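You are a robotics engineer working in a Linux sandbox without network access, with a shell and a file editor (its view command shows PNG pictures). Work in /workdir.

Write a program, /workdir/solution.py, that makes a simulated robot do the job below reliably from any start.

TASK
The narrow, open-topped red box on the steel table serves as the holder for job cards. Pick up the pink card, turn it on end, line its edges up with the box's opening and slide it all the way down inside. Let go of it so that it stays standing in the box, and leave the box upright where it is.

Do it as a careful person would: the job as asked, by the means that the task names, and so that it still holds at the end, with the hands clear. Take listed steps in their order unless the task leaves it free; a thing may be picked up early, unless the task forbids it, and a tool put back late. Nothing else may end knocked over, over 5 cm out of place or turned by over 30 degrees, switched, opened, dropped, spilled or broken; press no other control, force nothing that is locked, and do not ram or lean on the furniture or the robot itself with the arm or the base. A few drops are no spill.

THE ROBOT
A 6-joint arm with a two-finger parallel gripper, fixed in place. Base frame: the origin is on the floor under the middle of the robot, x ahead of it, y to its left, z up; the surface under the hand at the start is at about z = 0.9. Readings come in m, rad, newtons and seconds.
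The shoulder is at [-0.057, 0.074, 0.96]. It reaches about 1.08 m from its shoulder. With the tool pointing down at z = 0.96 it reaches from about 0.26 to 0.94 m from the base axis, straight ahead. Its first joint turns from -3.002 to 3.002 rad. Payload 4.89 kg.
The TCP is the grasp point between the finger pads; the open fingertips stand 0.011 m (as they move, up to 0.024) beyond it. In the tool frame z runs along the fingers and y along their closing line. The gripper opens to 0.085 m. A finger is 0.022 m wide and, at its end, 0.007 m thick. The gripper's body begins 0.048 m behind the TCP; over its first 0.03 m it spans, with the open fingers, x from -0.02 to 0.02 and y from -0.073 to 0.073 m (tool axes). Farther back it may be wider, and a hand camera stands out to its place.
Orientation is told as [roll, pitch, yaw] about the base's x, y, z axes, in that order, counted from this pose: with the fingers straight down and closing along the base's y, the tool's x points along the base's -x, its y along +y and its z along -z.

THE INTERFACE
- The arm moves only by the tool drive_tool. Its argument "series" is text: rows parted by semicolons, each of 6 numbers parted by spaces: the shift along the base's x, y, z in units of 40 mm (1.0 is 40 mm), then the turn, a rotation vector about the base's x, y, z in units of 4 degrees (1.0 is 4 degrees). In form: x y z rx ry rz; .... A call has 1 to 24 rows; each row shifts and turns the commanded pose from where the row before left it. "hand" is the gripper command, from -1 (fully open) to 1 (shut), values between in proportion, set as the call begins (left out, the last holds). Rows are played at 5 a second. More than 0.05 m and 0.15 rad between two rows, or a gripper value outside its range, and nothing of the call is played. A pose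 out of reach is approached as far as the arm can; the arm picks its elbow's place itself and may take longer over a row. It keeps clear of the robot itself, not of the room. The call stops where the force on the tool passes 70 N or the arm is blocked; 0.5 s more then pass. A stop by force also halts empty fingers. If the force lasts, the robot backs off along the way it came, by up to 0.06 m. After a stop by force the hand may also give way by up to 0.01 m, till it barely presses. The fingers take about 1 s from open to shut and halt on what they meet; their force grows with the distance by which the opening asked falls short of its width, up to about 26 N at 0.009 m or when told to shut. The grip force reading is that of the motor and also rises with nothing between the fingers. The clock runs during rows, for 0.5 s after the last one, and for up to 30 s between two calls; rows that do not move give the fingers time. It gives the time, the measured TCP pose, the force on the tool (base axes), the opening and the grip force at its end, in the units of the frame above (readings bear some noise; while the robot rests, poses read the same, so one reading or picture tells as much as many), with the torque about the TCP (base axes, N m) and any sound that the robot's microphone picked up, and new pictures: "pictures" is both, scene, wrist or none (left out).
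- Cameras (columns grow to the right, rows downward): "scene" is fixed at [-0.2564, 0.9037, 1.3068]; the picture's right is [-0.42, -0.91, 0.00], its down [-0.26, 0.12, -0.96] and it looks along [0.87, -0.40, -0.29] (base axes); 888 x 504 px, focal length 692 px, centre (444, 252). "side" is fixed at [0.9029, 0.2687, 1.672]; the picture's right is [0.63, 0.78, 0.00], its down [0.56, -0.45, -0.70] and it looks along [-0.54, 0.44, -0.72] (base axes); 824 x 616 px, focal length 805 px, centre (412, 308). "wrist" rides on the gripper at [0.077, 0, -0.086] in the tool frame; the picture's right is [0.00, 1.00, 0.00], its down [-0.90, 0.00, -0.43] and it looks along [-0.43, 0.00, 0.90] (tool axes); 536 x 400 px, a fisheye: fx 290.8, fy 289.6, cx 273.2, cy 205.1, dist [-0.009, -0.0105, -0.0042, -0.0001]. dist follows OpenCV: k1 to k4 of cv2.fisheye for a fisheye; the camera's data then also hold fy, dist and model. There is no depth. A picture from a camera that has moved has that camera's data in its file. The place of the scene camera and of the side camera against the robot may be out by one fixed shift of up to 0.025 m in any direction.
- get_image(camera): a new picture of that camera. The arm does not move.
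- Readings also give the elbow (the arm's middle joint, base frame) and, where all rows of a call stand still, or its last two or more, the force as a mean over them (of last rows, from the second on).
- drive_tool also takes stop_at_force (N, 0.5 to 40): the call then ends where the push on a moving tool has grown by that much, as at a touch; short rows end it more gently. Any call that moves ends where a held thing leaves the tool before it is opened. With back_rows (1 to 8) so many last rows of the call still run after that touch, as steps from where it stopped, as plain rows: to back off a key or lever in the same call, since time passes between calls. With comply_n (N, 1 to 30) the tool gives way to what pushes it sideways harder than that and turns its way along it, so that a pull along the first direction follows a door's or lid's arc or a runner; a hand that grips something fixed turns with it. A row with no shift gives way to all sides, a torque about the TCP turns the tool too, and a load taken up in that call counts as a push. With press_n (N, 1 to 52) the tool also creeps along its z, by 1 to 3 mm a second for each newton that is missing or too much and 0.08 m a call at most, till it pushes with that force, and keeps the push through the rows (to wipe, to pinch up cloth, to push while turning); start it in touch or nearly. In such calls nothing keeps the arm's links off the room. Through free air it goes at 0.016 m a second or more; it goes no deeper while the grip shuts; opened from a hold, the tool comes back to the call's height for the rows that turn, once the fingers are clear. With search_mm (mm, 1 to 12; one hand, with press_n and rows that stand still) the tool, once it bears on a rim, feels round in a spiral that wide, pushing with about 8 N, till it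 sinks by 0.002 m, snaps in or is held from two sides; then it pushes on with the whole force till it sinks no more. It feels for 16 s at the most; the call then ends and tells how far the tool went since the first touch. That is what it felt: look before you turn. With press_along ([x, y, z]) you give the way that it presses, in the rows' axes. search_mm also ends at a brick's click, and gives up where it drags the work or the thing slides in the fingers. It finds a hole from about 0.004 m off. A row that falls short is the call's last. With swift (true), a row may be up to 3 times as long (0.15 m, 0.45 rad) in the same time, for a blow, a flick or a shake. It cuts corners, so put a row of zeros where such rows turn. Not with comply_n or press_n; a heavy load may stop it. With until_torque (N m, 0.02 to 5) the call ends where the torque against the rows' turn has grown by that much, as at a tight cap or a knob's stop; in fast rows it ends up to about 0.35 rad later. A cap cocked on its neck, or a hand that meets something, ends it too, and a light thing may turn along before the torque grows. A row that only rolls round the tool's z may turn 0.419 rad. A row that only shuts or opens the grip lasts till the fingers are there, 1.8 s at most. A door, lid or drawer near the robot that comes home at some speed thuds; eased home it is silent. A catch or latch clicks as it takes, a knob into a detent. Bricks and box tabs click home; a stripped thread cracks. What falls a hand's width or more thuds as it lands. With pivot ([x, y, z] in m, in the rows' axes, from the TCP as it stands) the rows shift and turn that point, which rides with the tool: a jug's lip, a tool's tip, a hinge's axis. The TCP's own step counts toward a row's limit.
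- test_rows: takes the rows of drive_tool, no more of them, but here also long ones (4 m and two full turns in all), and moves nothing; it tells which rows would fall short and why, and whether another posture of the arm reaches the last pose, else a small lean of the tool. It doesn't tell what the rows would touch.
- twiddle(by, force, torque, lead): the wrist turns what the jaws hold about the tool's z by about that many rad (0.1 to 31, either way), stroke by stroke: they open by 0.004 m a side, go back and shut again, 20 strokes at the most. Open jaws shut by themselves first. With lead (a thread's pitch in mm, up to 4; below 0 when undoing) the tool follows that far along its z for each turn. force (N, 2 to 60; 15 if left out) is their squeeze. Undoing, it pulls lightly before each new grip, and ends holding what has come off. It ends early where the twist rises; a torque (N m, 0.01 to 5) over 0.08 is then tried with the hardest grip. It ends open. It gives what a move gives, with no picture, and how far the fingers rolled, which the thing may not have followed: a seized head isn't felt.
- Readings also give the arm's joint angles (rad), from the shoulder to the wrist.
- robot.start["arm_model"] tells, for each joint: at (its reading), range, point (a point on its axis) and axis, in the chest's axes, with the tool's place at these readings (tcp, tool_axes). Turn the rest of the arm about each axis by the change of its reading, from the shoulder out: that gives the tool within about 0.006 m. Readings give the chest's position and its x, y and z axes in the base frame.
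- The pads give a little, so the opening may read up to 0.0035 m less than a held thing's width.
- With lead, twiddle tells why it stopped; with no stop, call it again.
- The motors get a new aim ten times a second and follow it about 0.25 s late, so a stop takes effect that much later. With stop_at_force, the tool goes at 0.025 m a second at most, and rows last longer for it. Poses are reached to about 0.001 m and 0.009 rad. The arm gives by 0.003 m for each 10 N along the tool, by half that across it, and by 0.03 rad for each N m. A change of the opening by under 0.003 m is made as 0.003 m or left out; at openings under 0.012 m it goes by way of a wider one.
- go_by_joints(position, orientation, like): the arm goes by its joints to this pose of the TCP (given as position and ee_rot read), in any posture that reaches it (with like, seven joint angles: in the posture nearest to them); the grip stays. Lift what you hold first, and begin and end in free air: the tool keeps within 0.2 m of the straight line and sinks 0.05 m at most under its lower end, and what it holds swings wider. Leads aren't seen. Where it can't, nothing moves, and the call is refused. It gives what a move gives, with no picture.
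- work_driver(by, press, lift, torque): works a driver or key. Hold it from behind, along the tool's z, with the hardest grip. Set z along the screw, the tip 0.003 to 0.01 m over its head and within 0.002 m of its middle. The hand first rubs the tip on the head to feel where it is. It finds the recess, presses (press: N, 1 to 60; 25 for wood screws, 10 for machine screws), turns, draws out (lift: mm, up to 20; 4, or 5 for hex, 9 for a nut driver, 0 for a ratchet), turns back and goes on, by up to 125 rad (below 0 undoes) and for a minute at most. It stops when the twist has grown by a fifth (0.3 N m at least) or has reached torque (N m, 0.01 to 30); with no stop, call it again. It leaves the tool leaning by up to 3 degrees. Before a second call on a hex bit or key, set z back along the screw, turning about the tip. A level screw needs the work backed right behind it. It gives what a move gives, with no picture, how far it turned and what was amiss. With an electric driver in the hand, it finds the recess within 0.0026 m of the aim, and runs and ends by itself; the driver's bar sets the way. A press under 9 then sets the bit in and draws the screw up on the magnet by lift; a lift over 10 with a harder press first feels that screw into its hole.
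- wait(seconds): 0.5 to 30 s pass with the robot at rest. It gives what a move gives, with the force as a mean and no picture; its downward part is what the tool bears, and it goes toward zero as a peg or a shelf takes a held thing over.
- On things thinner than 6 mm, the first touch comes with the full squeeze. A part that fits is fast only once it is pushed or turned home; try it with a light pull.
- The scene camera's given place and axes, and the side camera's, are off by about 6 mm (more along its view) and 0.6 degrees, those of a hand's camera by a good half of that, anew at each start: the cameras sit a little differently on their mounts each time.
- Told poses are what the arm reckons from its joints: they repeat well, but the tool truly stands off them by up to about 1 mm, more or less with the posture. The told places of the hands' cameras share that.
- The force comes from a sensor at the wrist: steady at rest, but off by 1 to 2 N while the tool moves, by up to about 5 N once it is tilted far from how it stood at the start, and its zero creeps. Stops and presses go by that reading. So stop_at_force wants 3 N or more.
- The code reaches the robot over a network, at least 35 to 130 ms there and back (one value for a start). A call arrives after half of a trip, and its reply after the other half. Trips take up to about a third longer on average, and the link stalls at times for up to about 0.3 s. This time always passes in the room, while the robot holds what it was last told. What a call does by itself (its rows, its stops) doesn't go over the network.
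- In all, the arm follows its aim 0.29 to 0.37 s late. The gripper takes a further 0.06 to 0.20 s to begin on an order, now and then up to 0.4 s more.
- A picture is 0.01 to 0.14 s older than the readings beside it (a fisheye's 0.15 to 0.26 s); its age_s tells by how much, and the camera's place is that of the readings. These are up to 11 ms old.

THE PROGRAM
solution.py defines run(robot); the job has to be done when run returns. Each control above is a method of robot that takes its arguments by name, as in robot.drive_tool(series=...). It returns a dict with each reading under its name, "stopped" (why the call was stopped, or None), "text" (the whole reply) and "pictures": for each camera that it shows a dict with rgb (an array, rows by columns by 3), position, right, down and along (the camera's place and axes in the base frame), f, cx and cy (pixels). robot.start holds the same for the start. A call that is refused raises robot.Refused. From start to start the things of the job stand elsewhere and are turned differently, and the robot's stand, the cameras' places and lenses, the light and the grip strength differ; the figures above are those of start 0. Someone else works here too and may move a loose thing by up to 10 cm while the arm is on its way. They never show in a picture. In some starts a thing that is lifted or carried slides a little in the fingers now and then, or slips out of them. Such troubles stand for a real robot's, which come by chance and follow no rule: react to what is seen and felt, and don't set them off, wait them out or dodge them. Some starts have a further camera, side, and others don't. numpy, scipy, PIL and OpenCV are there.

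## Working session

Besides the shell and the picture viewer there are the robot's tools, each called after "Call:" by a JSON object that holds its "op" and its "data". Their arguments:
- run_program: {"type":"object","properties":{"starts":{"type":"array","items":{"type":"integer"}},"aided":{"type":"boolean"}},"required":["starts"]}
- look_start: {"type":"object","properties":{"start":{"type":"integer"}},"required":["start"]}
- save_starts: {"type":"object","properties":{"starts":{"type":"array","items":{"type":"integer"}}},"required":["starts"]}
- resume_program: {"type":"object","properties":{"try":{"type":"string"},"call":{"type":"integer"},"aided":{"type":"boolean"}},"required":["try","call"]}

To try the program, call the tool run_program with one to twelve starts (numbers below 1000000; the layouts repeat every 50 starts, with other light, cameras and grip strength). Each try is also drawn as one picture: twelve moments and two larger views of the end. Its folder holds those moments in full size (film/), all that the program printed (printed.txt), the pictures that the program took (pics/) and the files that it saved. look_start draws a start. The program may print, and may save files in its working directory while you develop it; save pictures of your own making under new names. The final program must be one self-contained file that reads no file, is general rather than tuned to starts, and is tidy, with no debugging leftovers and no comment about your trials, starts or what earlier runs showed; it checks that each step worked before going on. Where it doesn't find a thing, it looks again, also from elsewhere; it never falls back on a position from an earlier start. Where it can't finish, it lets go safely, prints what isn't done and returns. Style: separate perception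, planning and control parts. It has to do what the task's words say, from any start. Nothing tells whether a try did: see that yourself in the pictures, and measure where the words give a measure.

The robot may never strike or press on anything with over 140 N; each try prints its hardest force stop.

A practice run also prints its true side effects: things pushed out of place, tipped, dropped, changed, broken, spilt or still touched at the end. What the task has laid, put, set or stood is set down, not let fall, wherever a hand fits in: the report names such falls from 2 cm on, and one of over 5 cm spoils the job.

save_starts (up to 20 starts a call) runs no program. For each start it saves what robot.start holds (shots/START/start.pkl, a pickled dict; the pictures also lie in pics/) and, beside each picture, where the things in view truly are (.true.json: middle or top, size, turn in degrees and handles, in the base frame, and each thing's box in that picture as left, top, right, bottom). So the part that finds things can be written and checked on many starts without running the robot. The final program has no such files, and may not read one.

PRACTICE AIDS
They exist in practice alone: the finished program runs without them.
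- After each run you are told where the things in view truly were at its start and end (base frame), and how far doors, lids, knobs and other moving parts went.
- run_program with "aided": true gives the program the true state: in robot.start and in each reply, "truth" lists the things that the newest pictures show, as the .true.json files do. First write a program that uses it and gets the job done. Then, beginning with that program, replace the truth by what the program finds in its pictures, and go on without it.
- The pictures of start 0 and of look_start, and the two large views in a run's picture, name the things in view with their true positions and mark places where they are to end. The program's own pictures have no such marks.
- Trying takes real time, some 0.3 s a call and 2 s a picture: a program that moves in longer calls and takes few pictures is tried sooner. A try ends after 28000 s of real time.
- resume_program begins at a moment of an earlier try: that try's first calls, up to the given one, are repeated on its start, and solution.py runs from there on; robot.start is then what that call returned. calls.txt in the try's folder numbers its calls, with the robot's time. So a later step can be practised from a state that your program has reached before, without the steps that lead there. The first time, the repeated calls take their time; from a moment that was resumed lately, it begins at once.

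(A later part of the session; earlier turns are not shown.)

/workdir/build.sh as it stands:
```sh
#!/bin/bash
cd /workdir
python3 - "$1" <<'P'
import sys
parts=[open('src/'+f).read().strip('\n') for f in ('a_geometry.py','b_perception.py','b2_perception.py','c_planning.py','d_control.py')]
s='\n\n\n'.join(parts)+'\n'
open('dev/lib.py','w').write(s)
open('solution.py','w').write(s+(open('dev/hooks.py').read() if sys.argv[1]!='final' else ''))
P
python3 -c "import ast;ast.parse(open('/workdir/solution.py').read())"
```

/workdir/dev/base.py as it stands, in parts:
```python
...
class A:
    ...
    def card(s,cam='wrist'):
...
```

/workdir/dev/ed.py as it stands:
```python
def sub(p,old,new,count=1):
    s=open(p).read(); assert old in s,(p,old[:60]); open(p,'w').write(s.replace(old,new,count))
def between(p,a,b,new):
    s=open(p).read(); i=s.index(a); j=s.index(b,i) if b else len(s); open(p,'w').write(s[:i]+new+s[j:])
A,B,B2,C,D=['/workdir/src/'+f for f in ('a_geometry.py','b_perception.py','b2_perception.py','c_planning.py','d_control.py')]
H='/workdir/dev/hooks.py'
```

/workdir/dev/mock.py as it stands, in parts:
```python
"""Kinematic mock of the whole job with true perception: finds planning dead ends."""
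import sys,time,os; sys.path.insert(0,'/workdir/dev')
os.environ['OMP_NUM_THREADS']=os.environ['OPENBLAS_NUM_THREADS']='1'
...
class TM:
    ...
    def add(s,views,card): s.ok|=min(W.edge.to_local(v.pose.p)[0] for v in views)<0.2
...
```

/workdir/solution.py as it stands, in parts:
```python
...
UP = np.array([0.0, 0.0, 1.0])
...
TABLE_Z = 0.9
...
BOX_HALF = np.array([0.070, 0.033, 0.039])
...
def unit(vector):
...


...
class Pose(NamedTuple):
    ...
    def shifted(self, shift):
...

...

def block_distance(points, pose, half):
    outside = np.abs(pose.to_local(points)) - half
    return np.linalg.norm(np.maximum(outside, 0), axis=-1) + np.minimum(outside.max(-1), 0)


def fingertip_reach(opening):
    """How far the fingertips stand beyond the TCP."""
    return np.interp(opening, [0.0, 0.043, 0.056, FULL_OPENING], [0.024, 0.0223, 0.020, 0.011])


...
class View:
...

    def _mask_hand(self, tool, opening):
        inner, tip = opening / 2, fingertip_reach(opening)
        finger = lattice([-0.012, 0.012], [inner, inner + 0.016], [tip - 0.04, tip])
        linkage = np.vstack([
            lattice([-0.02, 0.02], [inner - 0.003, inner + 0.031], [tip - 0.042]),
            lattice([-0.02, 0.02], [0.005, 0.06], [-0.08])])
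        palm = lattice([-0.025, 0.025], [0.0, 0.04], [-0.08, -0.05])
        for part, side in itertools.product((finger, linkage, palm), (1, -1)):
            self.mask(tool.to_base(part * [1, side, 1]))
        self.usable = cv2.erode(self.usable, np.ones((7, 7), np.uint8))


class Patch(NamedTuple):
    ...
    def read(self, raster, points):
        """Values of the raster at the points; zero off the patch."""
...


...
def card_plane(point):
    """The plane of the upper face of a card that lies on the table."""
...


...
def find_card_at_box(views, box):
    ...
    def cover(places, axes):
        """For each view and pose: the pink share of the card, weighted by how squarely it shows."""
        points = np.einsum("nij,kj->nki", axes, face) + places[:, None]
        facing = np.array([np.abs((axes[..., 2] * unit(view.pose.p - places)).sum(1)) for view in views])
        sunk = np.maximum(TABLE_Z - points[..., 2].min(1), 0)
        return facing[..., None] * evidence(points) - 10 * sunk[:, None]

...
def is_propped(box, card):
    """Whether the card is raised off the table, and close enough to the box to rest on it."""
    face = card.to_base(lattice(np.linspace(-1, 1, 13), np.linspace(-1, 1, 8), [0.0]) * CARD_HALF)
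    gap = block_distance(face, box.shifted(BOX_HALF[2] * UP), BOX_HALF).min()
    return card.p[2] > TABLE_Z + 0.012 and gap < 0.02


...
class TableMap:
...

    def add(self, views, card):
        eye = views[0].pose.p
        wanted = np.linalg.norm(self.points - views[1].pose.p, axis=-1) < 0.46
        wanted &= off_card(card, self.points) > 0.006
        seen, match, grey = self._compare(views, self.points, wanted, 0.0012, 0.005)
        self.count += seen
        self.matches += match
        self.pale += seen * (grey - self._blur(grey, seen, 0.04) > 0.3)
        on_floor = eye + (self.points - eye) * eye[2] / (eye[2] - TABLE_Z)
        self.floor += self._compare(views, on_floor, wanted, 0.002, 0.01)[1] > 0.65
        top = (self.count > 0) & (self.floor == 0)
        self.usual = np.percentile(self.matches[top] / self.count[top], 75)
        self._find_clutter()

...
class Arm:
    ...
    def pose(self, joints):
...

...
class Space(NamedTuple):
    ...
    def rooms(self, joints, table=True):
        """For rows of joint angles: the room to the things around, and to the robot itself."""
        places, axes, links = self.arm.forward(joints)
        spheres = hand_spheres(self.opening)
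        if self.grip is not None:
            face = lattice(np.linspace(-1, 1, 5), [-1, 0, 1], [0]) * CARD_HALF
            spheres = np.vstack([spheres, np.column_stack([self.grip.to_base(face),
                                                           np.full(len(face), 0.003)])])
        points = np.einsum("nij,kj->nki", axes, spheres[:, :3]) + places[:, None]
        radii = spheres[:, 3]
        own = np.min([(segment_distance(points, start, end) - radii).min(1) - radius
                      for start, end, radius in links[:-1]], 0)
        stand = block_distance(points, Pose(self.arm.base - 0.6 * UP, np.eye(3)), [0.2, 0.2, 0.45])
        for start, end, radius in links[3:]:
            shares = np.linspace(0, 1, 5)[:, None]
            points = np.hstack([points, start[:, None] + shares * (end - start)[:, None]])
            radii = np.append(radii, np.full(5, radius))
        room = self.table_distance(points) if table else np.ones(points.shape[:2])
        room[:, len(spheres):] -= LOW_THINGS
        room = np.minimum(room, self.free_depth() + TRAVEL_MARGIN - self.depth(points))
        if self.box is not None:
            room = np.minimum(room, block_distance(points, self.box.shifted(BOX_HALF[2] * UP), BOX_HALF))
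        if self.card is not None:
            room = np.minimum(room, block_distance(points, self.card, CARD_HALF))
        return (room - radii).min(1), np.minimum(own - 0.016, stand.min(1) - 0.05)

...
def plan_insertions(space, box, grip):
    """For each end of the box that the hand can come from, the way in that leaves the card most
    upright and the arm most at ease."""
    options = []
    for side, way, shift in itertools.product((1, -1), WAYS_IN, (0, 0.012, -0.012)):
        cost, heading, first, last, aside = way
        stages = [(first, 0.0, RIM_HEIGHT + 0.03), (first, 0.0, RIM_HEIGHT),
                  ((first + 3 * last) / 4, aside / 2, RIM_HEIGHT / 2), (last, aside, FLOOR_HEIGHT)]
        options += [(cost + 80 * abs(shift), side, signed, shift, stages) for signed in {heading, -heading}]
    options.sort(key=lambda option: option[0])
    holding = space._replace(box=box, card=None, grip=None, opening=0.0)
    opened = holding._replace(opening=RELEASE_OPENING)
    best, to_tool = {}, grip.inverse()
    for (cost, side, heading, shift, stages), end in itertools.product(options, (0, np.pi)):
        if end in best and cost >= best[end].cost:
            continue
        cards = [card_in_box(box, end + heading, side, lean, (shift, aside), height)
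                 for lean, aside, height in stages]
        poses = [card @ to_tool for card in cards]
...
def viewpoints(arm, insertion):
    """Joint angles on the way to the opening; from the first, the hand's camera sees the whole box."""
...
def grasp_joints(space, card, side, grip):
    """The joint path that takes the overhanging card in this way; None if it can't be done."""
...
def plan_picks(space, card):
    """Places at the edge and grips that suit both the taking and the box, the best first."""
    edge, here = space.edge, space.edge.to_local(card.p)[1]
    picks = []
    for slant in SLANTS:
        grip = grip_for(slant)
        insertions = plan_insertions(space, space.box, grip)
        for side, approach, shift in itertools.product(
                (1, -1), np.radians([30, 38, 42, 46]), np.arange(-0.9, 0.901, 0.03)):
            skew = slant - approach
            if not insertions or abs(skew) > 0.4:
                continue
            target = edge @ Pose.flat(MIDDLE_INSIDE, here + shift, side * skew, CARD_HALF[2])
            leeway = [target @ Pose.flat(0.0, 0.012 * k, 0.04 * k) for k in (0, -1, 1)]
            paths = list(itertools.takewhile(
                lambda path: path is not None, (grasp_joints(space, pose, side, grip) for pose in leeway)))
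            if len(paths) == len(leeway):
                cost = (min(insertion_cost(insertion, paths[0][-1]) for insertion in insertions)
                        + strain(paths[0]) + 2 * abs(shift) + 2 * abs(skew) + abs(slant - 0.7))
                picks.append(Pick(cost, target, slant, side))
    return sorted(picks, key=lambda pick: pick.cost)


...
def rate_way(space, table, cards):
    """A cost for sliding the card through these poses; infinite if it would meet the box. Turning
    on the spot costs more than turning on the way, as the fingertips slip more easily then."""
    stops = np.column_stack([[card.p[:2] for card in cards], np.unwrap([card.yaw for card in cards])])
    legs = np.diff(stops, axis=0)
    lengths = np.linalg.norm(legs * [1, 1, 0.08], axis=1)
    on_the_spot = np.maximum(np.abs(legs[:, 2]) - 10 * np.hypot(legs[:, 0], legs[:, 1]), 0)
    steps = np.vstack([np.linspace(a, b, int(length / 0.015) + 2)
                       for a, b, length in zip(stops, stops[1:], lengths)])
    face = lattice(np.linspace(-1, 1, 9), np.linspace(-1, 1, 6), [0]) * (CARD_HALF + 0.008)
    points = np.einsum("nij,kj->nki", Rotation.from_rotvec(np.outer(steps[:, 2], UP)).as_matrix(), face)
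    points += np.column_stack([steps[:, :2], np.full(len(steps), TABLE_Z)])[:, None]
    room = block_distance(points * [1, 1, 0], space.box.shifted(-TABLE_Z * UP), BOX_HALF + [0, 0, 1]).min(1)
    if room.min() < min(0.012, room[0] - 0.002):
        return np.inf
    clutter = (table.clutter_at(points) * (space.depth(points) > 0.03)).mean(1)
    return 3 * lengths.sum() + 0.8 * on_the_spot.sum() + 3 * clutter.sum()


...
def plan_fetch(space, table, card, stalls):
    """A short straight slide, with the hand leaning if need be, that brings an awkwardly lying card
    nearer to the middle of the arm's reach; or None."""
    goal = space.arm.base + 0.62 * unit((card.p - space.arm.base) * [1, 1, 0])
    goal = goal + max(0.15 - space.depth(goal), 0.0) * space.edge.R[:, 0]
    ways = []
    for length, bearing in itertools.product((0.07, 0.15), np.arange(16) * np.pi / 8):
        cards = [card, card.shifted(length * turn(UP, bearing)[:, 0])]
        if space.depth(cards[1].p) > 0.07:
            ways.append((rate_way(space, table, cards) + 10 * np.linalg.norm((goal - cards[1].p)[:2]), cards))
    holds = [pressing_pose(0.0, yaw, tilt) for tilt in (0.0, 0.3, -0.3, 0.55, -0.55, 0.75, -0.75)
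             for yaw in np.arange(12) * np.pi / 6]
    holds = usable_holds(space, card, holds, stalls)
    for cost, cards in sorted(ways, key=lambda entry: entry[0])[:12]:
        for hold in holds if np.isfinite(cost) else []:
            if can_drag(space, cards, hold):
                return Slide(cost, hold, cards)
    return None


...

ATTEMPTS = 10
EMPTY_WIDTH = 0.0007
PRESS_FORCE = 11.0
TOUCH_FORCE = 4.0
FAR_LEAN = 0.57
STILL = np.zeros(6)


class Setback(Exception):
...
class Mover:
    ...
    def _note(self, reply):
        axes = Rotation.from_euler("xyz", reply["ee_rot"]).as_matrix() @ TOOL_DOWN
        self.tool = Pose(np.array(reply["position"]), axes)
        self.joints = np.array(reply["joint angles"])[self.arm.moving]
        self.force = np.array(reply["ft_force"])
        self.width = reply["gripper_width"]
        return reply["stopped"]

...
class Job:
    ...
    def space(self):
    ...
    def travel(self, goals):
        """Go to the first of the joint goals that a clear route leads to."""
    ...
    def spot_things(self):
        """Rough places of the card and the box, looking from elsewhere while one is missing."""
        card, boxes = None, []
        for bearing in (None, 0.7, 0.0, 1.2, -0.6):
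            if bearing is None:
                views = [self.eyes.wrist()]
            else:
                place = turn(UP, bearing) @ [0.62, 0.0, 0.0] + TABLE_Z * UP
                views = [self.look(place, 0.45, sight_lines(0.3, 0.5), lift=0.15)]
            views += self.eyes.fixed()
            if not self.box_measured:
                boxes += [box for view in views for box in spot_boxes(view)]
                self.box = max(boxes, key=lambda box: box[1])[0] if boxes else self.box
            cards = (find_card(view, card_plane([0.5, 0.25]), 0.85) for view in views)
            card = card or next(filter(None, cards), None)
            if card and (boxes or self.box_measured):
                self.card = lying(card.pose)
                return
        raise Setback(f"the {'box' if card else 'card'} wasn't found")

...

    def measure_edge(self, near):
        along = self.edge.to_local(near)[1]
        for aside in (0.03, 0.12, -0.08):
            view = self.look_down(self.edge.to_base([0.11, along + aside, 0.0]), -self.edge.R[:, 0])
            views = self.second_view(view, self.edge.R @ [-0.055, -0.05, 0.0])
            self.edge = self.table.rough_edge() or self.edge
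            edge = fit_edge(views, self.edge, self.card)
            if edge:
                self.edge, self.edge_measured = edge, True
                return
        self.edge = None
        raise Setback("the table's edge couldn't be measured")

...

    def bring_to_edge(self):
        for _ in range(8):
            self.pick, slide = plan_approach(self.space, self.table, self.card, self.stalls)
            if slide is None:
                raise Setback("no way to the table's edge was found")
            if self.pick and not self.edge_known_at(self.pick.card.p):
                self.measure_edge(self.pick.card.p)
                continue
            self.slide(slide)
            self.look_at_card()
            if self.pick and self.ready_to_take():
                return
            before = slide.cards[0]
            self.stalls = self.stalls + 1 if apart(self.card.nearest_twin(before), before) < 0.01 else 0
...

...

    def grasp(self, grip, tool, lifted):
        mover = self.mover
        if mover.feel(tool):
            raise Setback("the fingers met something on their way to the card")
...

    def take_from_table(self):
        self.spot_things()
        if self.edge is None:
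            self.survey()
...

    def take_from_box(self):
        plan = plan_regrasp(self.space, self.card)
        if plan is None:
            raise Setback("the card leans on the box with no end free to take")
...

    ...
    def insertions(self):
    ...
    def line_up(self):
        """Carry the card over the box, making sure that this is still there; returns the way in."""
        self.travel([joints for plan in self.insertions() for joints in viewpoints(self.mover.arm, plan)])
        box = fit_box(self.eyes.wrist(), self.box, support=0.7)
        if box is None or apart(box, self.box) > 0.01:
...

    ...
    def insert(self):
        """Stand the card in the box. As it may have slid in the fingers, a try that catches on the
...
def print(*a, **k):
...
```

Call:
{"op": "run_program", "data": {"starts": [119,103,116,178], "aided": true}}

```text
start 119: the program ran to its end; ended at 237 s after 160 calls; force stops 0; side effects: none; picture: runs/036_start119/film.png
truly, at the start (base frame, m): job card middle [0.514, 0.458, 0.901], turned -172.0 degrees; tea box top [0.42, 0.907, 0.903], turned 142.0 degrees; steel setting plate middle [0.517, 0.129, 0.909], turned -4.0 degrees; type plate middle [0.6, 0.532, 0.902], turned 0.0 degrees
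truly, at the end (base frame, m): job card middle [0.413, 0.9, 0.954], turned -129.0 degrees; tea box middle [0.419, 0.906, 0.939], turned 141.0 degrees; type plate middle [0.6, 0.532, 0.902], turned 0.0 degrees
truly, parts that move: caliper slide slides from 0 (shut) to 140 (open) mm: 0 at the start, 0 to 0 on the way, 0 at the end
way [(5.0, 0.25, 0.35, 0.17, 0.002)]
Setback: the card isn't seen standing in the box.
Setback: the card isn't seen standing in the box.
Done: the card stands in the box.
END tilt 127 [0.903, 1.006]

start 103: the program ran to its end; ended at 190 s after 122 calls; force stops 0; side effects: none; picture: runs/036_start103/film.png
truly, at the start (base frame, m): job card middle [0.283, 0.598, 0.901], turned 121.0 degrees; tea box top [0.71, 0.724, 0.903], turned -141.0 degrees; type plate middle [0.6, 0.529, 0.902], turned 0.0 degrees; steel setting plate middle [0.517, 0.127, 0.909], turned -4.0 degrees; vernier caliper middle [0.603, 0.108, 0.92], turned 29.0 degrees; caliper slide middle [0.501, 0.061, 0.923], slid to 0.0 (shut 0.0, open 0.14)
truly, at the end (base frame, m): job card middle [0.686, 0.713, 0.964], turned 157.0 degrees; tea box top [0.709, 0.726, 0.903], turned -141.0 degrees; tea box middle [0.709, 0.726, 0.939], turned -141.0 degrees; type plate middle [0.6, 0.529, 0.902], turned 0.0 degrees
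truly, parts that move: caliper slide slides from 0 (shut) to 140 (open) mm: 0 at the start, 0 to 0 on the way, 0 at the end; fixture power switch turns from 0 (shut) to 90 (open) degrees: 0 at the start, 0 to 0 on the way, 0 at the end; arbor press lever turns from 0 (shut) to 85 (open) degrees: -0 at the start, -0 to -0 on the way, -0 at the end; arbor press ram slides from 0 (shut) to 42 (open) mm: -0 at the start, -0 to -0 on the way, -0 at the end; fixture test button slides from 0 (shut) to 5 (open) mm: -0 at the start, -0 to -0 on the way, -0 at the end; front toggle clamp turns from 0 (shut) to 80 (open) degrees: -0 at the start, -0 to -0 on the way, -0 at the end
way [(9.0, 0.42, 0.3, 0.17, -0.005)]
Done: the card stands in the box.
END tilt 107 [0.903, 1.025]

start 116: the program ran to its end; ended at 193 s after 126 calls; force stops 0; side effects: none; picture: runs/036_start116/film.png
truly, at the start (base frame, m): job card middle [0.353, 0.543, 0.901], turned 0.0 degrees; vernier caliper middle [0.534, 0.008, 0.92], turned 29.0 degrees; steel setting plate middle [0.448, 0.027, 0.909], turned -4.0 degrees; caliper slide middle [0.432, -0.039, 0.923], slid to 0.0 (shut 0.0, open 0.14); type plate middle [0.531, 0.43, 0.902], turned 0.0 degrees
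truly, at the end (base frame, m): job card middle [0.615, 0.709, 0.954], turned 2.0 degrees; tea box top [0.623, 0.709, 0.903], turned 92.0 degrees; tea box middle [0.623, 0.709, 0.939], turned 92.0 degrees; type plate middle [0.531, 0.43, 0.902], turned 0.0 degrees
truly, parts that move: caliper slide slides from 0 (shut) to 140 (open) mm: 0 at the start, 0 to 0 on the way, 0 at the end; fixture power switch turns from 0 (shut) to 90 (open) degrees: 0 at the start, 0 to 0 on the way, 0 at the end; fixture test button slides from 0 (shut) to 5 (open) mm: -0 at the start, -0 to -0 on the way, -0 at the end
way [(9.0, 0.42, 0.3, 0.17, -0.005)]
Done: the card stands in the box.
END tilt 127 [0.903, 1.006]

start 178: the program ran to its end; ended at 331 s after 214 calls; force stops 0; side effects: none; picture: runs/036_start178/film.png
truly, at the start (base frame, m): job card middle [0.522, -0.076, 0.901], turned -26.0 degrees; tea box top [0.843, 0.175, 0.903], turned 15.0 degrees; type plate middle [0.8, -0.234, 0.902], turned 0.0 degrees
truly, at the end (base frame, m): job card middle [0.837, 0.183, 0.954], turned 103.0 degrees; tea box top [0.842, 0.176, 0.903], turned 13.0 degrees; tea box middle [0.842, 0.176, 0.939], turned 13.0 degrees
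truly, parts that move: fixture test button slides from 0 (shut) to 5 (open) mm: -0 at the start, -0 to -0 on the way, -0 at the end; fixture power switch turns from 0 (shut) to 90 (open) degrees: 0 at the start, 0 to 0 on the way, 0 at the end
way [(5.0, 0.25, 0.35, 0.17, 0.002)]
Setback: a move was stopped (stopped in row 5: the held thing left the tool; the commanded pose is now the measured one).
Setback: a move was stopped (stopped in row 6: the held thing left the tool; the commanded pose is now the measured one).
Done: the card stands in the box.
END tilt 127 [0.903, 1.006]
```

```bash
cd /workdir && awk '/let_go/{f=1} f' runs/036_start178/dev.txt | grep -E -A9 "> grasp|inspect_box cpu" | grep -v -E "picture|^<+ (grasp|take|stand|att)|put_back|clear_hand" | cut -c1-170 | head -60
```

```text
<<< inspect_box cpu 1.2 | card - | box err 1.4 0.7 mm 0.1 deg | edge 0.4255 2.83  | werr [-2.6702  0.1385]
>> stand_card
>>> take_from_table
>>>> spot_things
<<<< spot_things cpu 0.8 | card err 5.6 -52.6 mm -38.3 deg | box err 1.4 0.7 mm 0.1 deg | edge 0.4255 2.83 depth 0.2988 | werr [-2.6702  0.1385]
>>>> look_at_card
    #99 t147.0 rows16  [0.7541, 0.0138, 1.072] F [-0.4, 0.2, 0.1] w 0.018 0.1  
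--
>>>> grasp
    #165 t243.5 rows19 {'stop_at_force': 4.0} [0.3998, -0.1868, 0.9027] F [-0.5, -2.3, 2.4] w 0.018 0.1  
    #166 t245.9 rows6 {'hand': 1.0} [0.3997, -0.1869, 0.9026] F [-0.2, -2.5, 2.7] w 0.0025 20.3  
      TRUE job card [ 0.451 -0.176  0.903] yaw -177.0 tilt 180 [0.901, 0.905] 
    #167 t247.6 rows5  [0.4001, -0.1867, 0.9775] F [-0.1, -2.7, 2.1] w 0.0025 20.3  
      TRUE job card [ 0.451 -0.176  0.977] yaw -177.0 tilt 180 [0.975, 0.979] INHAND [ 0.4 -0.   0.2] ext 0.003
>>> insert
>>>> line_up
--
<<<< inspect_box cpu 1.2 | card err3 [0.4 0.9 0.7] tilt 53 | box err -0.0 -0.6 mm 0.2 deg | edge 0.4255 2.83 depth 0.4271 | werr [-2.6702  0.1385]
>> stand_card
>>> take_from_box
    #194 t298.7 rows6 {'hand': 0.34} [0.7969, 0.2685, 1.1427] F [-0.1, -0.1, 0.5] w 0.0281 0.0  
    #196 t304.7 rows24  [0.7942, 0.2328, 1.0327] F [-0.3, -0.3, 1.8] w 0.0281 0.1  
    #197 t305.5 rows1  [0.7943, 0.2326, 1.032] F [0.0, -0.1, 1.6] w 0.0281 0.1  
>>>> grasp
    #198 t310.0 rows19 {'stop_at_force': 4.0} [0.829, 0.2124, 0.9954] F [-0.8, -0.5, 1.7] w 0.0281 0.1  
    #199 t312.5 rows6 {'hand': 1.0} [0.8283, 0.2118, 1.0003] F [-1.5, -2.0, 12.5] w 0.0025 20.1  
      TRUE job card [0.839 0.183 0.96 ] yaw 97.0 tilt 127 [0.907, 1.013] 
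      TRUE tea box [0.843 0.171 0.903] yaw 14.0 tilt None None 
    #200 t314.0 rows8  [0.8131, 0.2729, 1.0729] F [-0.1, -0.7, 1.7] w 0.0 21.0 stopped in row 6: the held thing left the tool; the commanded pose is now the measured one 
      TRUE job card [0.837 0.183 0.954] yaw 103.0 tilt 127 [0.903, 1.006] INHAND [99.9  8.  -2.5] ext 0.103
      TRUE tea box [0.842 0.176 0.903] yaw 13.0 tilt None None 
--
<<< inspect_box cpu 1.1 | card err3 [1.  0.8 0. ] tilt 53 | box err -0.3 -0.5 mm 0.7 deg | edge 0.4255 2.83 depth 0.4205 | werr [-2.6702  0.1385]
Done: the card stands in the box.
```

```bash
cd /workdir && ./build.sh final && python - <<'E'
import ast,re
s=open('solution.py').read(); t=ast.parse(s)
print(len(s.splitlines()), [(i+1,len(l)) for i,l in enumerate(s.splitlines()) if len(l)>104])
names=[n.id for n in ast.walk(t) if isinstance(n,ast.Name) and isinstance(n.ctx,ast.Load)]+[n.attr for n in ast.walk(t) if isinstance(n,ast.Attribute) and isinstance(n.ctx,ast.Load)]
for n in ast.walk(t):
    if isinstance(n,(ast.FunctionDef,ast.ClassDef)) and n.name not in names and not n.name.startswith('__'): print('unused def',n.name)
    if isinstance(n,ast.Attribute) and isinstance(n.ctx,ast.Store) and n.attr not in names: print('unused attr',n.attr)
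    if isinstance(n,ast.FunctionDef):
        st={m.id for m in ast.walk(n) if isinstance(m,ast.Name) and isinstance(m.ctx,ast.Store)}|{a.arg for a in n.args.args}
        ld={m.id for m in ast.walk(n) if isinstance(m,ast.Name) and isinstance(m.ctx,ast.Load)}
        u=st-ld-{'_','self'}
        if u: print('unused local',n.name,u)
for n in t.body:
    if isinstance(n,ast.Assign):
        for g in n.targets:
            if g.id not in names: print('unused const',g.id)
print([n.name for n in ast.walk(t) if isinstance(n,ast.FunctionDef) and not ast.get_docstring(n) and n.end_lineno-n.lineno>7])
E
grep -n "#" solution.py | grep -v "====" | cut -c1-130
```

```text
1691 [(476, 105), (802, 105), (948, 108), (1028, 107), (1086, 108), (1157, 110), (1589, 106)]
unused def run
unused attr force
['run', '__init__', '_mask_hand', 'add', '__init__', '__init__', 'measure_edge', 'bring_to_edge', 'grasp', 'take_from_table', 'take_from_box']
19:# Geometry
26:CAMERA_PLACE = np.array([0.077, 0.0, -0.086])   # in the tool frame
28:CARD_HALF = np.array([0.0635, 0.038, 0.001])    # along, across, through
30:RIM_HALF = np.array([0.066, 0.0268])            # outer outline of its pale rim
33:FILL_HEIGHT = 0.05                              # what is lower in the box can't be seen
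119:# Perception
202:    support: float      # share of the visible outline that the picture bears out
203:    visible: float      # share of the outline in view
204:    scale: float        # seen size over true size
531:        self.usual = 1.0        # how well bare table matches with this camera
635:# Planning
639:APPROACH_OPENING = 0.018    # narrow, so that a finger can't pass under the table's top
643:PRESS_OFFSET = 0.02         # the fingertips press this far in from the card's middle
644:MIDDLE_INSIDE = 0.016       # the overhanging card's middle stays this far on the table
645:GRIP_DEPTH = 0.0125         # the TCP lies this far from the card's end
646:GRIP_LIFT = 0.0015          # the jaws meet this far above the lying card's middle
647:HOVER = 0.06                # the fingertips wait this far over the card
650:LOW_THINGS = 0.03           # the arm's links keep this much more above the table
927:    poses: list         # tool poses from over the opening down to the box's floor
929:    card: Pose          # where the card is at the last of the poses
933:# Ways into the box: a cost, the card's heading against the long walls, its lean at the rim and at
934:# the floor, and how far its lower end then stands from the middle towards the wall that it leans
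935:# to. Lean and heading give reach, but leave the card less upright.
985:    card: Pose          # lying over the edge, its x pointing in over the table
1054:    hold: Pose          # the pressing tool in the card's frame
1055:    cards: list         # the poses that the card is taken through
1183:# Control
1310:        self.pick = None        # where and how the card is to be taken
1311:        self.grip = None        # the held card in the tool frame
1312:        self.taken = None       # the tool's pose when it took the card at the table's edge
1313:        self.held_width = None  # the jaws' opening when they last took the card
1315:        self.stalls = 0         # slides in a row that left the card where it was
1316:        self.way_out = []       # poses that lead from a tight place to free air
1322:    # ---- getting about ----
1358:    # ---- finding things ----
1462:    # ---- sliding the card over the edge ----
1537:    # ---- taking it and standing it in the box ----
1641:    # ---- the whole, and the way back from a setback ----
```

```bash
cd /workdir && for n in 476 802 948 1028 1086 1157 1589; do sed -n "${n}p" solution.py; done; python - <<'E'
import sys
sys.path.insert(0,'/workdir/dev')
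from ed import *
sub(B, """        facing = np.array([np.abs((axes[..., 2] * unit(view.pose.p - places)).sum(1)) for view in views])
""", """        facing = np.abs([(axes[..., 2] * unit(view.pose.p - places)).sum(1) for view in views])
""")
sub(C, """            room = np.minimum(room, block_distance(points, self.box.shifted(BOX_HALF[2] * UP), BOX_HALF))
""", """            room = np.minimum(room, box_distance(points, self.box))
""")
sub(B, """    gap = block_distance(face, box.shifted(BOX_HALF[2] * UP), BOX_HALF).min()
    return card.p[2] > TABLE_Z + 0.012 and gap < 0.02
""", """    return card.p[2] > TABLE_Z + 0.012 and box_distance(face, box).min() < 0.02
""")
sub(A, "def block_distance(points, pose, half):\n", 'def block_distance(points, pose, half):\n    """Distances from the points to a block with these half sizes; below zero inside it."""\n')
sub(A, "def fingertip_reach(opening):", '''def box_distance(points, box):
    return block_distance(points, box.shifted(BOX_HALF[2] * UP), BOX_HALF)


def fingertip_reach(opening):''')
sub(C, """        options += [(cost + 80 * abs(shift), side, signed, shift, stages) for signed in {heading, -heading}]
""", """        options += [(cost + 80 * abs(shift), side, signed, shift, stages)
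                    for signed in {heading, -heading}]
""")
sub(C, """            paths = list(itertools.takewhile(
                lambda path: path is not None, (grasp_joints(space, pose, side, grip) for pose in leeway)))
""", """            paths = (grasp_joints(space, pose, side, grip) for pose in leeway)
            paths = list(itertools.takewhile(lambda path: path is not None, paths))
""")
sub(C, """    room = block_distance(points * [1, 1, 0], space.box.shifted(-TABLE_Z * UP), BOX_HALF + [0, 0, 1]).min(1)
""", """    room = block_distance(points, space.box, BOX_HALF + UP).min(1)
""")
sub(C, """            ways.append((rate_way(space, table, cards) + 10 * np.linalg.norm((goal - cards[1].p)[:2]), cards))
""", """            left_over = np.linalg.norm((goal - cards[1].p)[:2])
            ways.append((rate_way(space, table, cards) + 10 * left_over, cards))
""")
sub(D, """        self.travel([joints for plan in self.insertions() for joints in viewpoints(self.mover.arm, plan)])
""", """        arm = self.mover.arm
        self.travel([joints for plan in self.insertions() for joints in viewpoints(arm, plan)])
""")
sub(D, """        self.force = np.array(reply["ft_force"])
""", "")
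sub(D, "    def measure_edge(self, near):\n", '    def measure_edge(self, near):\n        """Fit the table\'s edge close to a place, from another spot along it if need be."""\n')
sub(D, "    def bring_to_edge(self):\n", '    def bring_to_edge(self):\n        """Slide the card, and look at it, until it overhangs the edge where it can be taken."""\n')
sub(D, "    def grasp(self, grip, tool, lifted):\n", '    def grasp(self, grip, tool, lifted):\n        """Put the open fingers over the card\'s end, shut them and lift."""\n')
sub(D, "    def take_from_table(self):\n", '    def take_from_table(self):\n        """Find the lying card, bring it to the table\'s edge and take it there by its faces."""\n')
sub(D, "    def take_from_box(self):\n", '    def take_from_box(self):\n        """Take a card that has come to rest in, on or against the box."""\n')
sub(B2, "    def add(self, views, card):\n", '    def add(self, views, card):\n        """Enter a pair of views, leaving the card out."""\n')
sub(B, "    def _mask_hand(self, tool, opening):\n", '    def _mask_hand(self, tool, opening):\n        """Leave out the fingers, their linkages and the palm."""\n')
sub(D, "card_plane([0.5, 0.25]), 0.85)", "card_plane(SEARCH_MIDDLE), SEARCH_RADIUS)")
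sub(D, """ATTEMPTS = 10
EMPTY_WIDTH = 0.0007
PRESS_FORCE = 11.0
TOUCH_FORCE = 4.0
FAR_LEAN = 0.57
""", """ATTEMPTS = 10
SEARCH_MIDDLE = (0.5, 0.25)     # a circle that holds all the table within the arm's reach
SEARCH_RADIUS = 0.85
EMPTY_WIDTH = 0.0007            # shut jaws read less than this with nothing between them
PRESS_FORCE = 11.0
TOUCH_FORCE = 4.0
FAR_LEAN = 0.57                 # a card that spans the box from wall to wall leans more than this
""")
E
./build.sh final && python - <<'E'
s=open('/workdir/solution.py').read()
print(len(s.splitlines()), [(i+1,len(l)) for i,l in enumerate(s.splitlines()) if len(l)>104])
E
timeout 500 python dev/mock.py "[3,7,12,20]" 2>&1 | tail -8 | cut -c1-200; md5sum solution.py; tail -5 solution.py
```

```text
        facing = np.array([np.abs((axes[..., 2] * unit(view.pose.p - places)).sum(1)) for view in views])
            room = np.minimum(room, block_distance(points, self.box.shifted(BOX_HALF[2] * UP), BOX_HALF))
        options += [(cost + 80 * abs(shift), side, signed, shift, stages) for signed in {heading, -heading}]
                lambda path: path is not None, (grasp_joints(space, pose, side, grip) for pose in leeway)))
    room = block_distance(points * [1, 1, 0], space.box.shifted(-TABLE_Z * UP), BOX_HALF + [0, 0, 1]).min(1)
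            ways.append((rate_way(space, table, cards) + 10 * np.linalg.norm((goal - cards[1].p)[:2]), cards))
        self.travel([joints for plan in self.insertions() for joints in viewpoints(self.mover.arm, plan)])
1706 []
0 noted of 4
5892bcf3ea52a3c054faa2254c876c8b  solution.py
            print("Done: the card stands in the box.")
            return
        succeeds(robot, job.put_back)
        succeeds(robot, job.clear_hand)
    print("Not done: the card isn't seen standing in the box.")
```

```bash
cd /workdir && sed -i "s/# a circle that holds all the table within the arm's reach/# the card is looked for within this circle on the table/" src/d_control.py && ./build.sh final && cp solution.py /tmp/solution_final1.py
```

```text
(no output)
```

Call:
{"op": "run_program", "data": {"starts": [30,31,32,33,34,35,36,37,38,39]}}

```text
start 30: the program ran to its end; ended at 148 s after 103 calls; force stops 0; side effects: none; picture: runs/037_start30/film.png
truly, at the start (base frame, m): job card middle [0.45, 0.573, 0.901], turned -42.0 degrees; tea box top [0.589, 0.735, 0.903], turned -47.0 degrees; steel setting plate middle [0.517, 0.151, 0.909], turned -4.0 degrees; vernier caliper middle [0.603, 0.132, 0.92], turned 29.0 degrees; caliper slide middle [0.501, 0.085, 0.923], slid to 0.0 (shut 0.0, open 0.14); type plate middle [0.6, 0.554, 0.902], turned 0.0 degrees
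truly, at the end (base frame, m): job card middle [0.568, 0.722, 0.966], turned 43.0 degrees; tea box top [0.589, 0.735, 0.903], turned -47.0 degrees; tea box middle [0.589, 0.735, 0.939], turned -47.0 degrees; type plate middle [0.6, 0.554, 0.902], turned 0.0 degrees
truly, parts that move: caliper slide slides from 0 (shut) to 140 (open) mm: 0 at the start, 0 to 0 on the way, 0 at the end; fixture power switch turns from 0 (shut) to 90 (open) degrees: 0 at the start, 0 to 0 on the way, 0 at the end; fixture test button slides from 0 (shut) to 5 (open) mm: -0 at the start, -0 to -0 on the way, -0 at the end
Done: the card stands in the box.

start 31: the program ran to its end; ended at 145 s after 99 calls; force stops 0; side effects: none; picture: runs/037_start31/film.png
truly, at the start (base frame, m): job card middle [0.376, 0.425, 0.901], turned -18.0 degrees; tea box top [0.307, 0.604, 0.903], turned 102.0 degrees; tea box middle [0.307, 0.604, 0.939], turned 102.0 degrees
truly, at the end (base frame, m): job card middle [0.283, 0.598, 0.966], turned 12.0 degrees; tea box top [0.307, 0.604, 0.903], turned 102.0 degrees; tea box middle [0.307, 0.604, 0.939], turned 102.0 degrees; type plate middle [0.6, 0.48, 0.902], turned 0.0 degrees
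truly, parts that move: caliper slide slides from 0 (shut) to 140 (open) mm: 0 at the start, 0 to 0 on the way, 0 at the end
Done: the card stands in the box.

start 32: the program ran to its end; ended at 215 s after 137 calls; force stops 0; side effects: none; picture: runs/037_start32/film.png
truly, at the start (base frame, m): job card middle [0.381, 0.48, 0.901], turned 131.0 degrees; tea box top [0.594, 0.712, 0.903], turned -116.0 degrees; type plate middle [0.718, 0.43, 0.902], turned 0.0 degrees; steel setting plate middle [0.635, 0.027, 0.909], turned -4.0 degrees; tea box middle [0.594, 0.712, 0.939], turned -116.0 degrees
truly, at the end (base frame, m): job card middle [0.573, 0.725, 0.966], turned 154.0 degrees; tea box top [0.594, 0.712, 0.903], turned -116.0 degrees; tea box middle [0.594, 0.712, 0.939], turned -116.0 degrees; type plate middle [0.718, 0.43, 0.902], turned 0.0 degrees
truly, parts that move: caliper slide slides from 0 (shut) to 140 (open) mm: 0 at the start, 0 to 0 on the way, 0 at the end; fixture power switch turns from 0 (shut) to 90 (open) degrees: 0 at the start, 0 to 0 on the way, 0 at the end
Setback: the fingers didn't close on the card.
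Done: the card stands in the box.

start 33: the program ran to its end; ended at 294 s after 190 calls; force stops 0; side effects: none; picture: runs/037_start33/film.png
truly, at the start (base frame, m): job card middle [0.316, 0.372, 0.901], turned -28.0 degrees; tea box top [0.646, 0.662, 0.903], turned 159.0 degrees
truly, at the end (base frame, m): job card middle [0.621, 0.645, 0.966], turned -111.0 degrees; tea box middle [0.646, 0.662, 0.939], turned 159.0 degrees
truly, parts that move: fixture power switch turns from 0 (shut) to 90 (open) degrees: 0 at the start, 0 to 0 on the way, 0 at the end; arbor press lever turns from 0 (shut) to 85 (open) degrees: -0 at the start, -0 to -0 on the way, -0 at the end; arbor press ram slides from 0 (shut) to 42 (open) mm: -0 at the start, -0 to -0 on the way, -0 at the end; fixture test button slides from 0 (shut) to 5 (open) mm: -0 at the start, -0 to -0 on the way, -0 at the end
Setback: a move was stopped (stopped in row 4: the held thing left the tool; the commanded pose is now the measured one).
Done: the card stands in the box.

start 34: the program ran to its end; ended at 144 s after 99 calls; force stops 0; side effects: none; picture: runs/037_start34/film.png
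truly, at the start (base frame, m): job card middle [0.382, 0.244, 0.901], turned 152.0 degrees; tea box top [0.558, 0.743, 0.903], turned -87.0 degrees
truly, at the end (base frame, m): job card middle [0.534, 0.745, 0.966], turned -177.0 degrees; tea box top [0.558, 0.743, 0.903], turned -87.0 degrees; tea box middle [0.558, 0.743, 0.939], turned -87.0 degrees; type plate middle [0.531, 0.38, 0.902], turned 0.0 degrees; fixture power switch middle [0.995, 0.6, 1.024], turned to 0.0 degrees (shut 0.0, open 90.0)
truly, parts that move: caliper slide slides from 0 (shut) to 140 (open) mm: 0 at the start, 0 to 0 on the way, 0 at the end; fixture power switch turns from 0 (shut) to 90 (open) degrees: 0 at the start, 0 to 0 on the way, 0 at the end; fixture test button slides from 0 (shut) to 5 (open) mm: -0 at the start, -0 to -0 on the way, -0 at the end
Done: the card stands in the box.

start 35: the program ran to its end; ended at 1919 s after 1476 calls; force stops 0; side effects: none; picture: runs/037_start35/film.png
truly, at the start (base frame, m): job card middle [0.7, 0.46, 0.901], turned 176.0 degrees; tea box top [0.482, 0.523, 0.903], turned 60.0 degrees
truly, at the end (base frame, m): job card middle [0.78, 0.517, 0.901], turned 176.0 degrees; tea box top [0.482, 0.523, 0.903], turned 60.0 degrees; type plate middle [0.7, 0.389, 0.902], turned 0.0 degrees; tea box middle [0.482, 0.523, 0.939], turned 60.0 degrees; fixture power switch middle [1.095, 0.45, 1.024], turned to 0.0 degrees (shut 0.0, open 90.0); fixture test button middle [1.095, 0.6, 1.02], slid to -0.0 (shut 0.0, open 0.005)
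truly, parts that move: fixture power switch turns from 0 (shut) to 90 (open) degrees: 0 at the start, 0 to 0 on the way, 0 at the end; fixture test button slides from 0 (shut) to 5 (open) mm: -0 at the start, -0 to -0 on the way, -0 at the end; caliper slide slides from 0 (shut) to 140 (open) mm: 0 at the start, 0 to 0 on the way, 0 at the end; front toggle clamp turns from 0 (shut) to 80 (open) degrees: -0 at the start, -0 to -0 on the way, -0 at the end
Setback: the card isn't where it was.
Setback: the card didn't come to lie over the edge.
Setback: the card didn't come to lie over the edge.
Setback: the card didn't come to lie over the edge.
Setback: the card didn't come to lie over the edge.
Setback: the card didn't come to lie over the edge.
Setback: the card didn't come to lie over the edge.
Setback: the card didn't come to lie over the edge.
Setback: the card didn't come to lie over the edge.
Setback: the card didn't come to lie over the edge.
Not done: the card isn't seen standing in the box.

start 36: the program ran to its end; ended at 208 s after 135 calls; force stops 0; side effects: none; picture: runs/037_start36/film.png
truly, at the start (base frame, m): job card middle [0.299, 0.413, 0.901], turned -12.0 degrees; tea box top [0.334, 0.667, 0.903], turned 52.0 degrees; tea box middle [0.334, 0.667, 0.939], turned 52.0 degrees
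truly, at the end (base frame, m): job card middle [0.314, 0.681, 0.966], turned -37.0 degrees; tea box top [0.334, 0.667, 0.903], turned 52.0 degrees; tea box middle [0.334, 0.667, 0.939], turned 52.0 degrees; type plate middle [0.6, 0.532, 0.902], turned 0.0 degrees; steel setting plate middle [0.517, 0.13, 0.909], turned -4.0 degrees
truly, parts that move: caliper slide slides from 0 (shut) to 140 (open) mm: 0 at the start, 0 to 0 on the way, 0 at the end
Setback: the fingers didn't close on the card.
Done: the card stands in the box.

start 37: the program ran to its end; ended at 186 s after 123 calls; force stops 0; side effects: none; picture: runs/037_start37/film.png
truly, at the start (base frame, m): job card middle [0.412, 0.689, 0.901], turned 86.0 degrees; tea box top [0.567, 0.93, 0.903], turned -79.0 degrees
truly, at the end (base frame, m): job card middle [0.543, 0.927, 0.966], turned -169.0 degrees; tea box top [0.567, 0.93, 0.903], turned -79.0 degrees; tea box middle [0.567, 0.93, 0.939], turned -79.0 degrees; type plate middle [0.65, 0.557, 0.902], turned 0.0 degrees
truly, parts that move: caliper slide slides from 0 (shut) to 140 (open) mm: 0 at the start, 0 to 0 on the way, 0 at the end; fixture power switch turns from 0 (shut) to 90 (open) degrees: 0 at the start, 0 to 0 on the way, 0 at the end; fixture test button slides from 0 (shut) to 5 (open) mm: -0 at the start, -0 to -0 on the way, -0 at the end
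Done: the card stands in the box.

start 38: the program ran to its end; ended at 612 s after 395 calls; force stops 0; side effects: none; picture: runs/037_start38/film.png
truly, at the start (base frame, m): job card middle [0.51, 0.388, 0.901], turned 92.0 degrees; tea box top [0.35, 0.418, 0.903], turned 144.0 degrees; tea box middle [0.35, 0.418, 0.939], turned 144.0 degrees
truly, at the end (base frame, m): job card middle [0.326, -0.195, 0.901], turned 2.0 degrees; tea box top [0.35, 0.418, 0.903], turned 144.0 degrees; caliper slide middle [0.551, -0.199, 0.923], slid to 0.0 (shut 0.0, open 0.14); steel setting plate middle [0.567, -0.133, 0.909], turned -4.0 degrees; vernier caliper middle [0.653, -0.152, 0.92], turned 29.0 degrees
truly, parts that move: caliper slide slides from 0 (shut) to 140 (open) mm: 0 at the start, 0 to 0 on the way, 0 at the end
Setback: the arm fell short of a pose.
Setback: the arm fell short of a pose.
Setback: the arm fell short of a pose.
Setback: the arm fell short of a pose.
Setback: the arm fell short of a pose.
Setback: the arm fell short of a pose.
Setback: the arm fell short of a pose.
Setback: the arm fell short of a pose.
Setback: the arm fell short of a pose.
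Setback: the arm fell short of a pose.
Not done: the card isn't seen standing in the box.

start 39: the program ran to its end; ended at 190 s after 128 calls; force stops 0; side effects: none; picture: runs/037_start39/film.png
truly, at the start (base frame, m): job card middle [0.321, 0.334, 0.901], turned -75.0 degrees; tea box top [0.541, 0.496, 0.903], turned 95.0 degrees
truly, at the end (base frame, m): job card middle [0.517, 0.489, 0.966], turned 5.0 degrees; type plate middle [0.6, 0.383, 0.902], turned 0.0 degrees; tea box middle [0.541, 0.496, 0.939], turned 95.0 degrees
truly, parts that move: caliper slide slides from 0 (shut) to 140 (open) mm: 0 at the start, 0 to 0 on the way, 0 at the end
Setback: the card isn't where it was.
Done: the card stands in the box.
```

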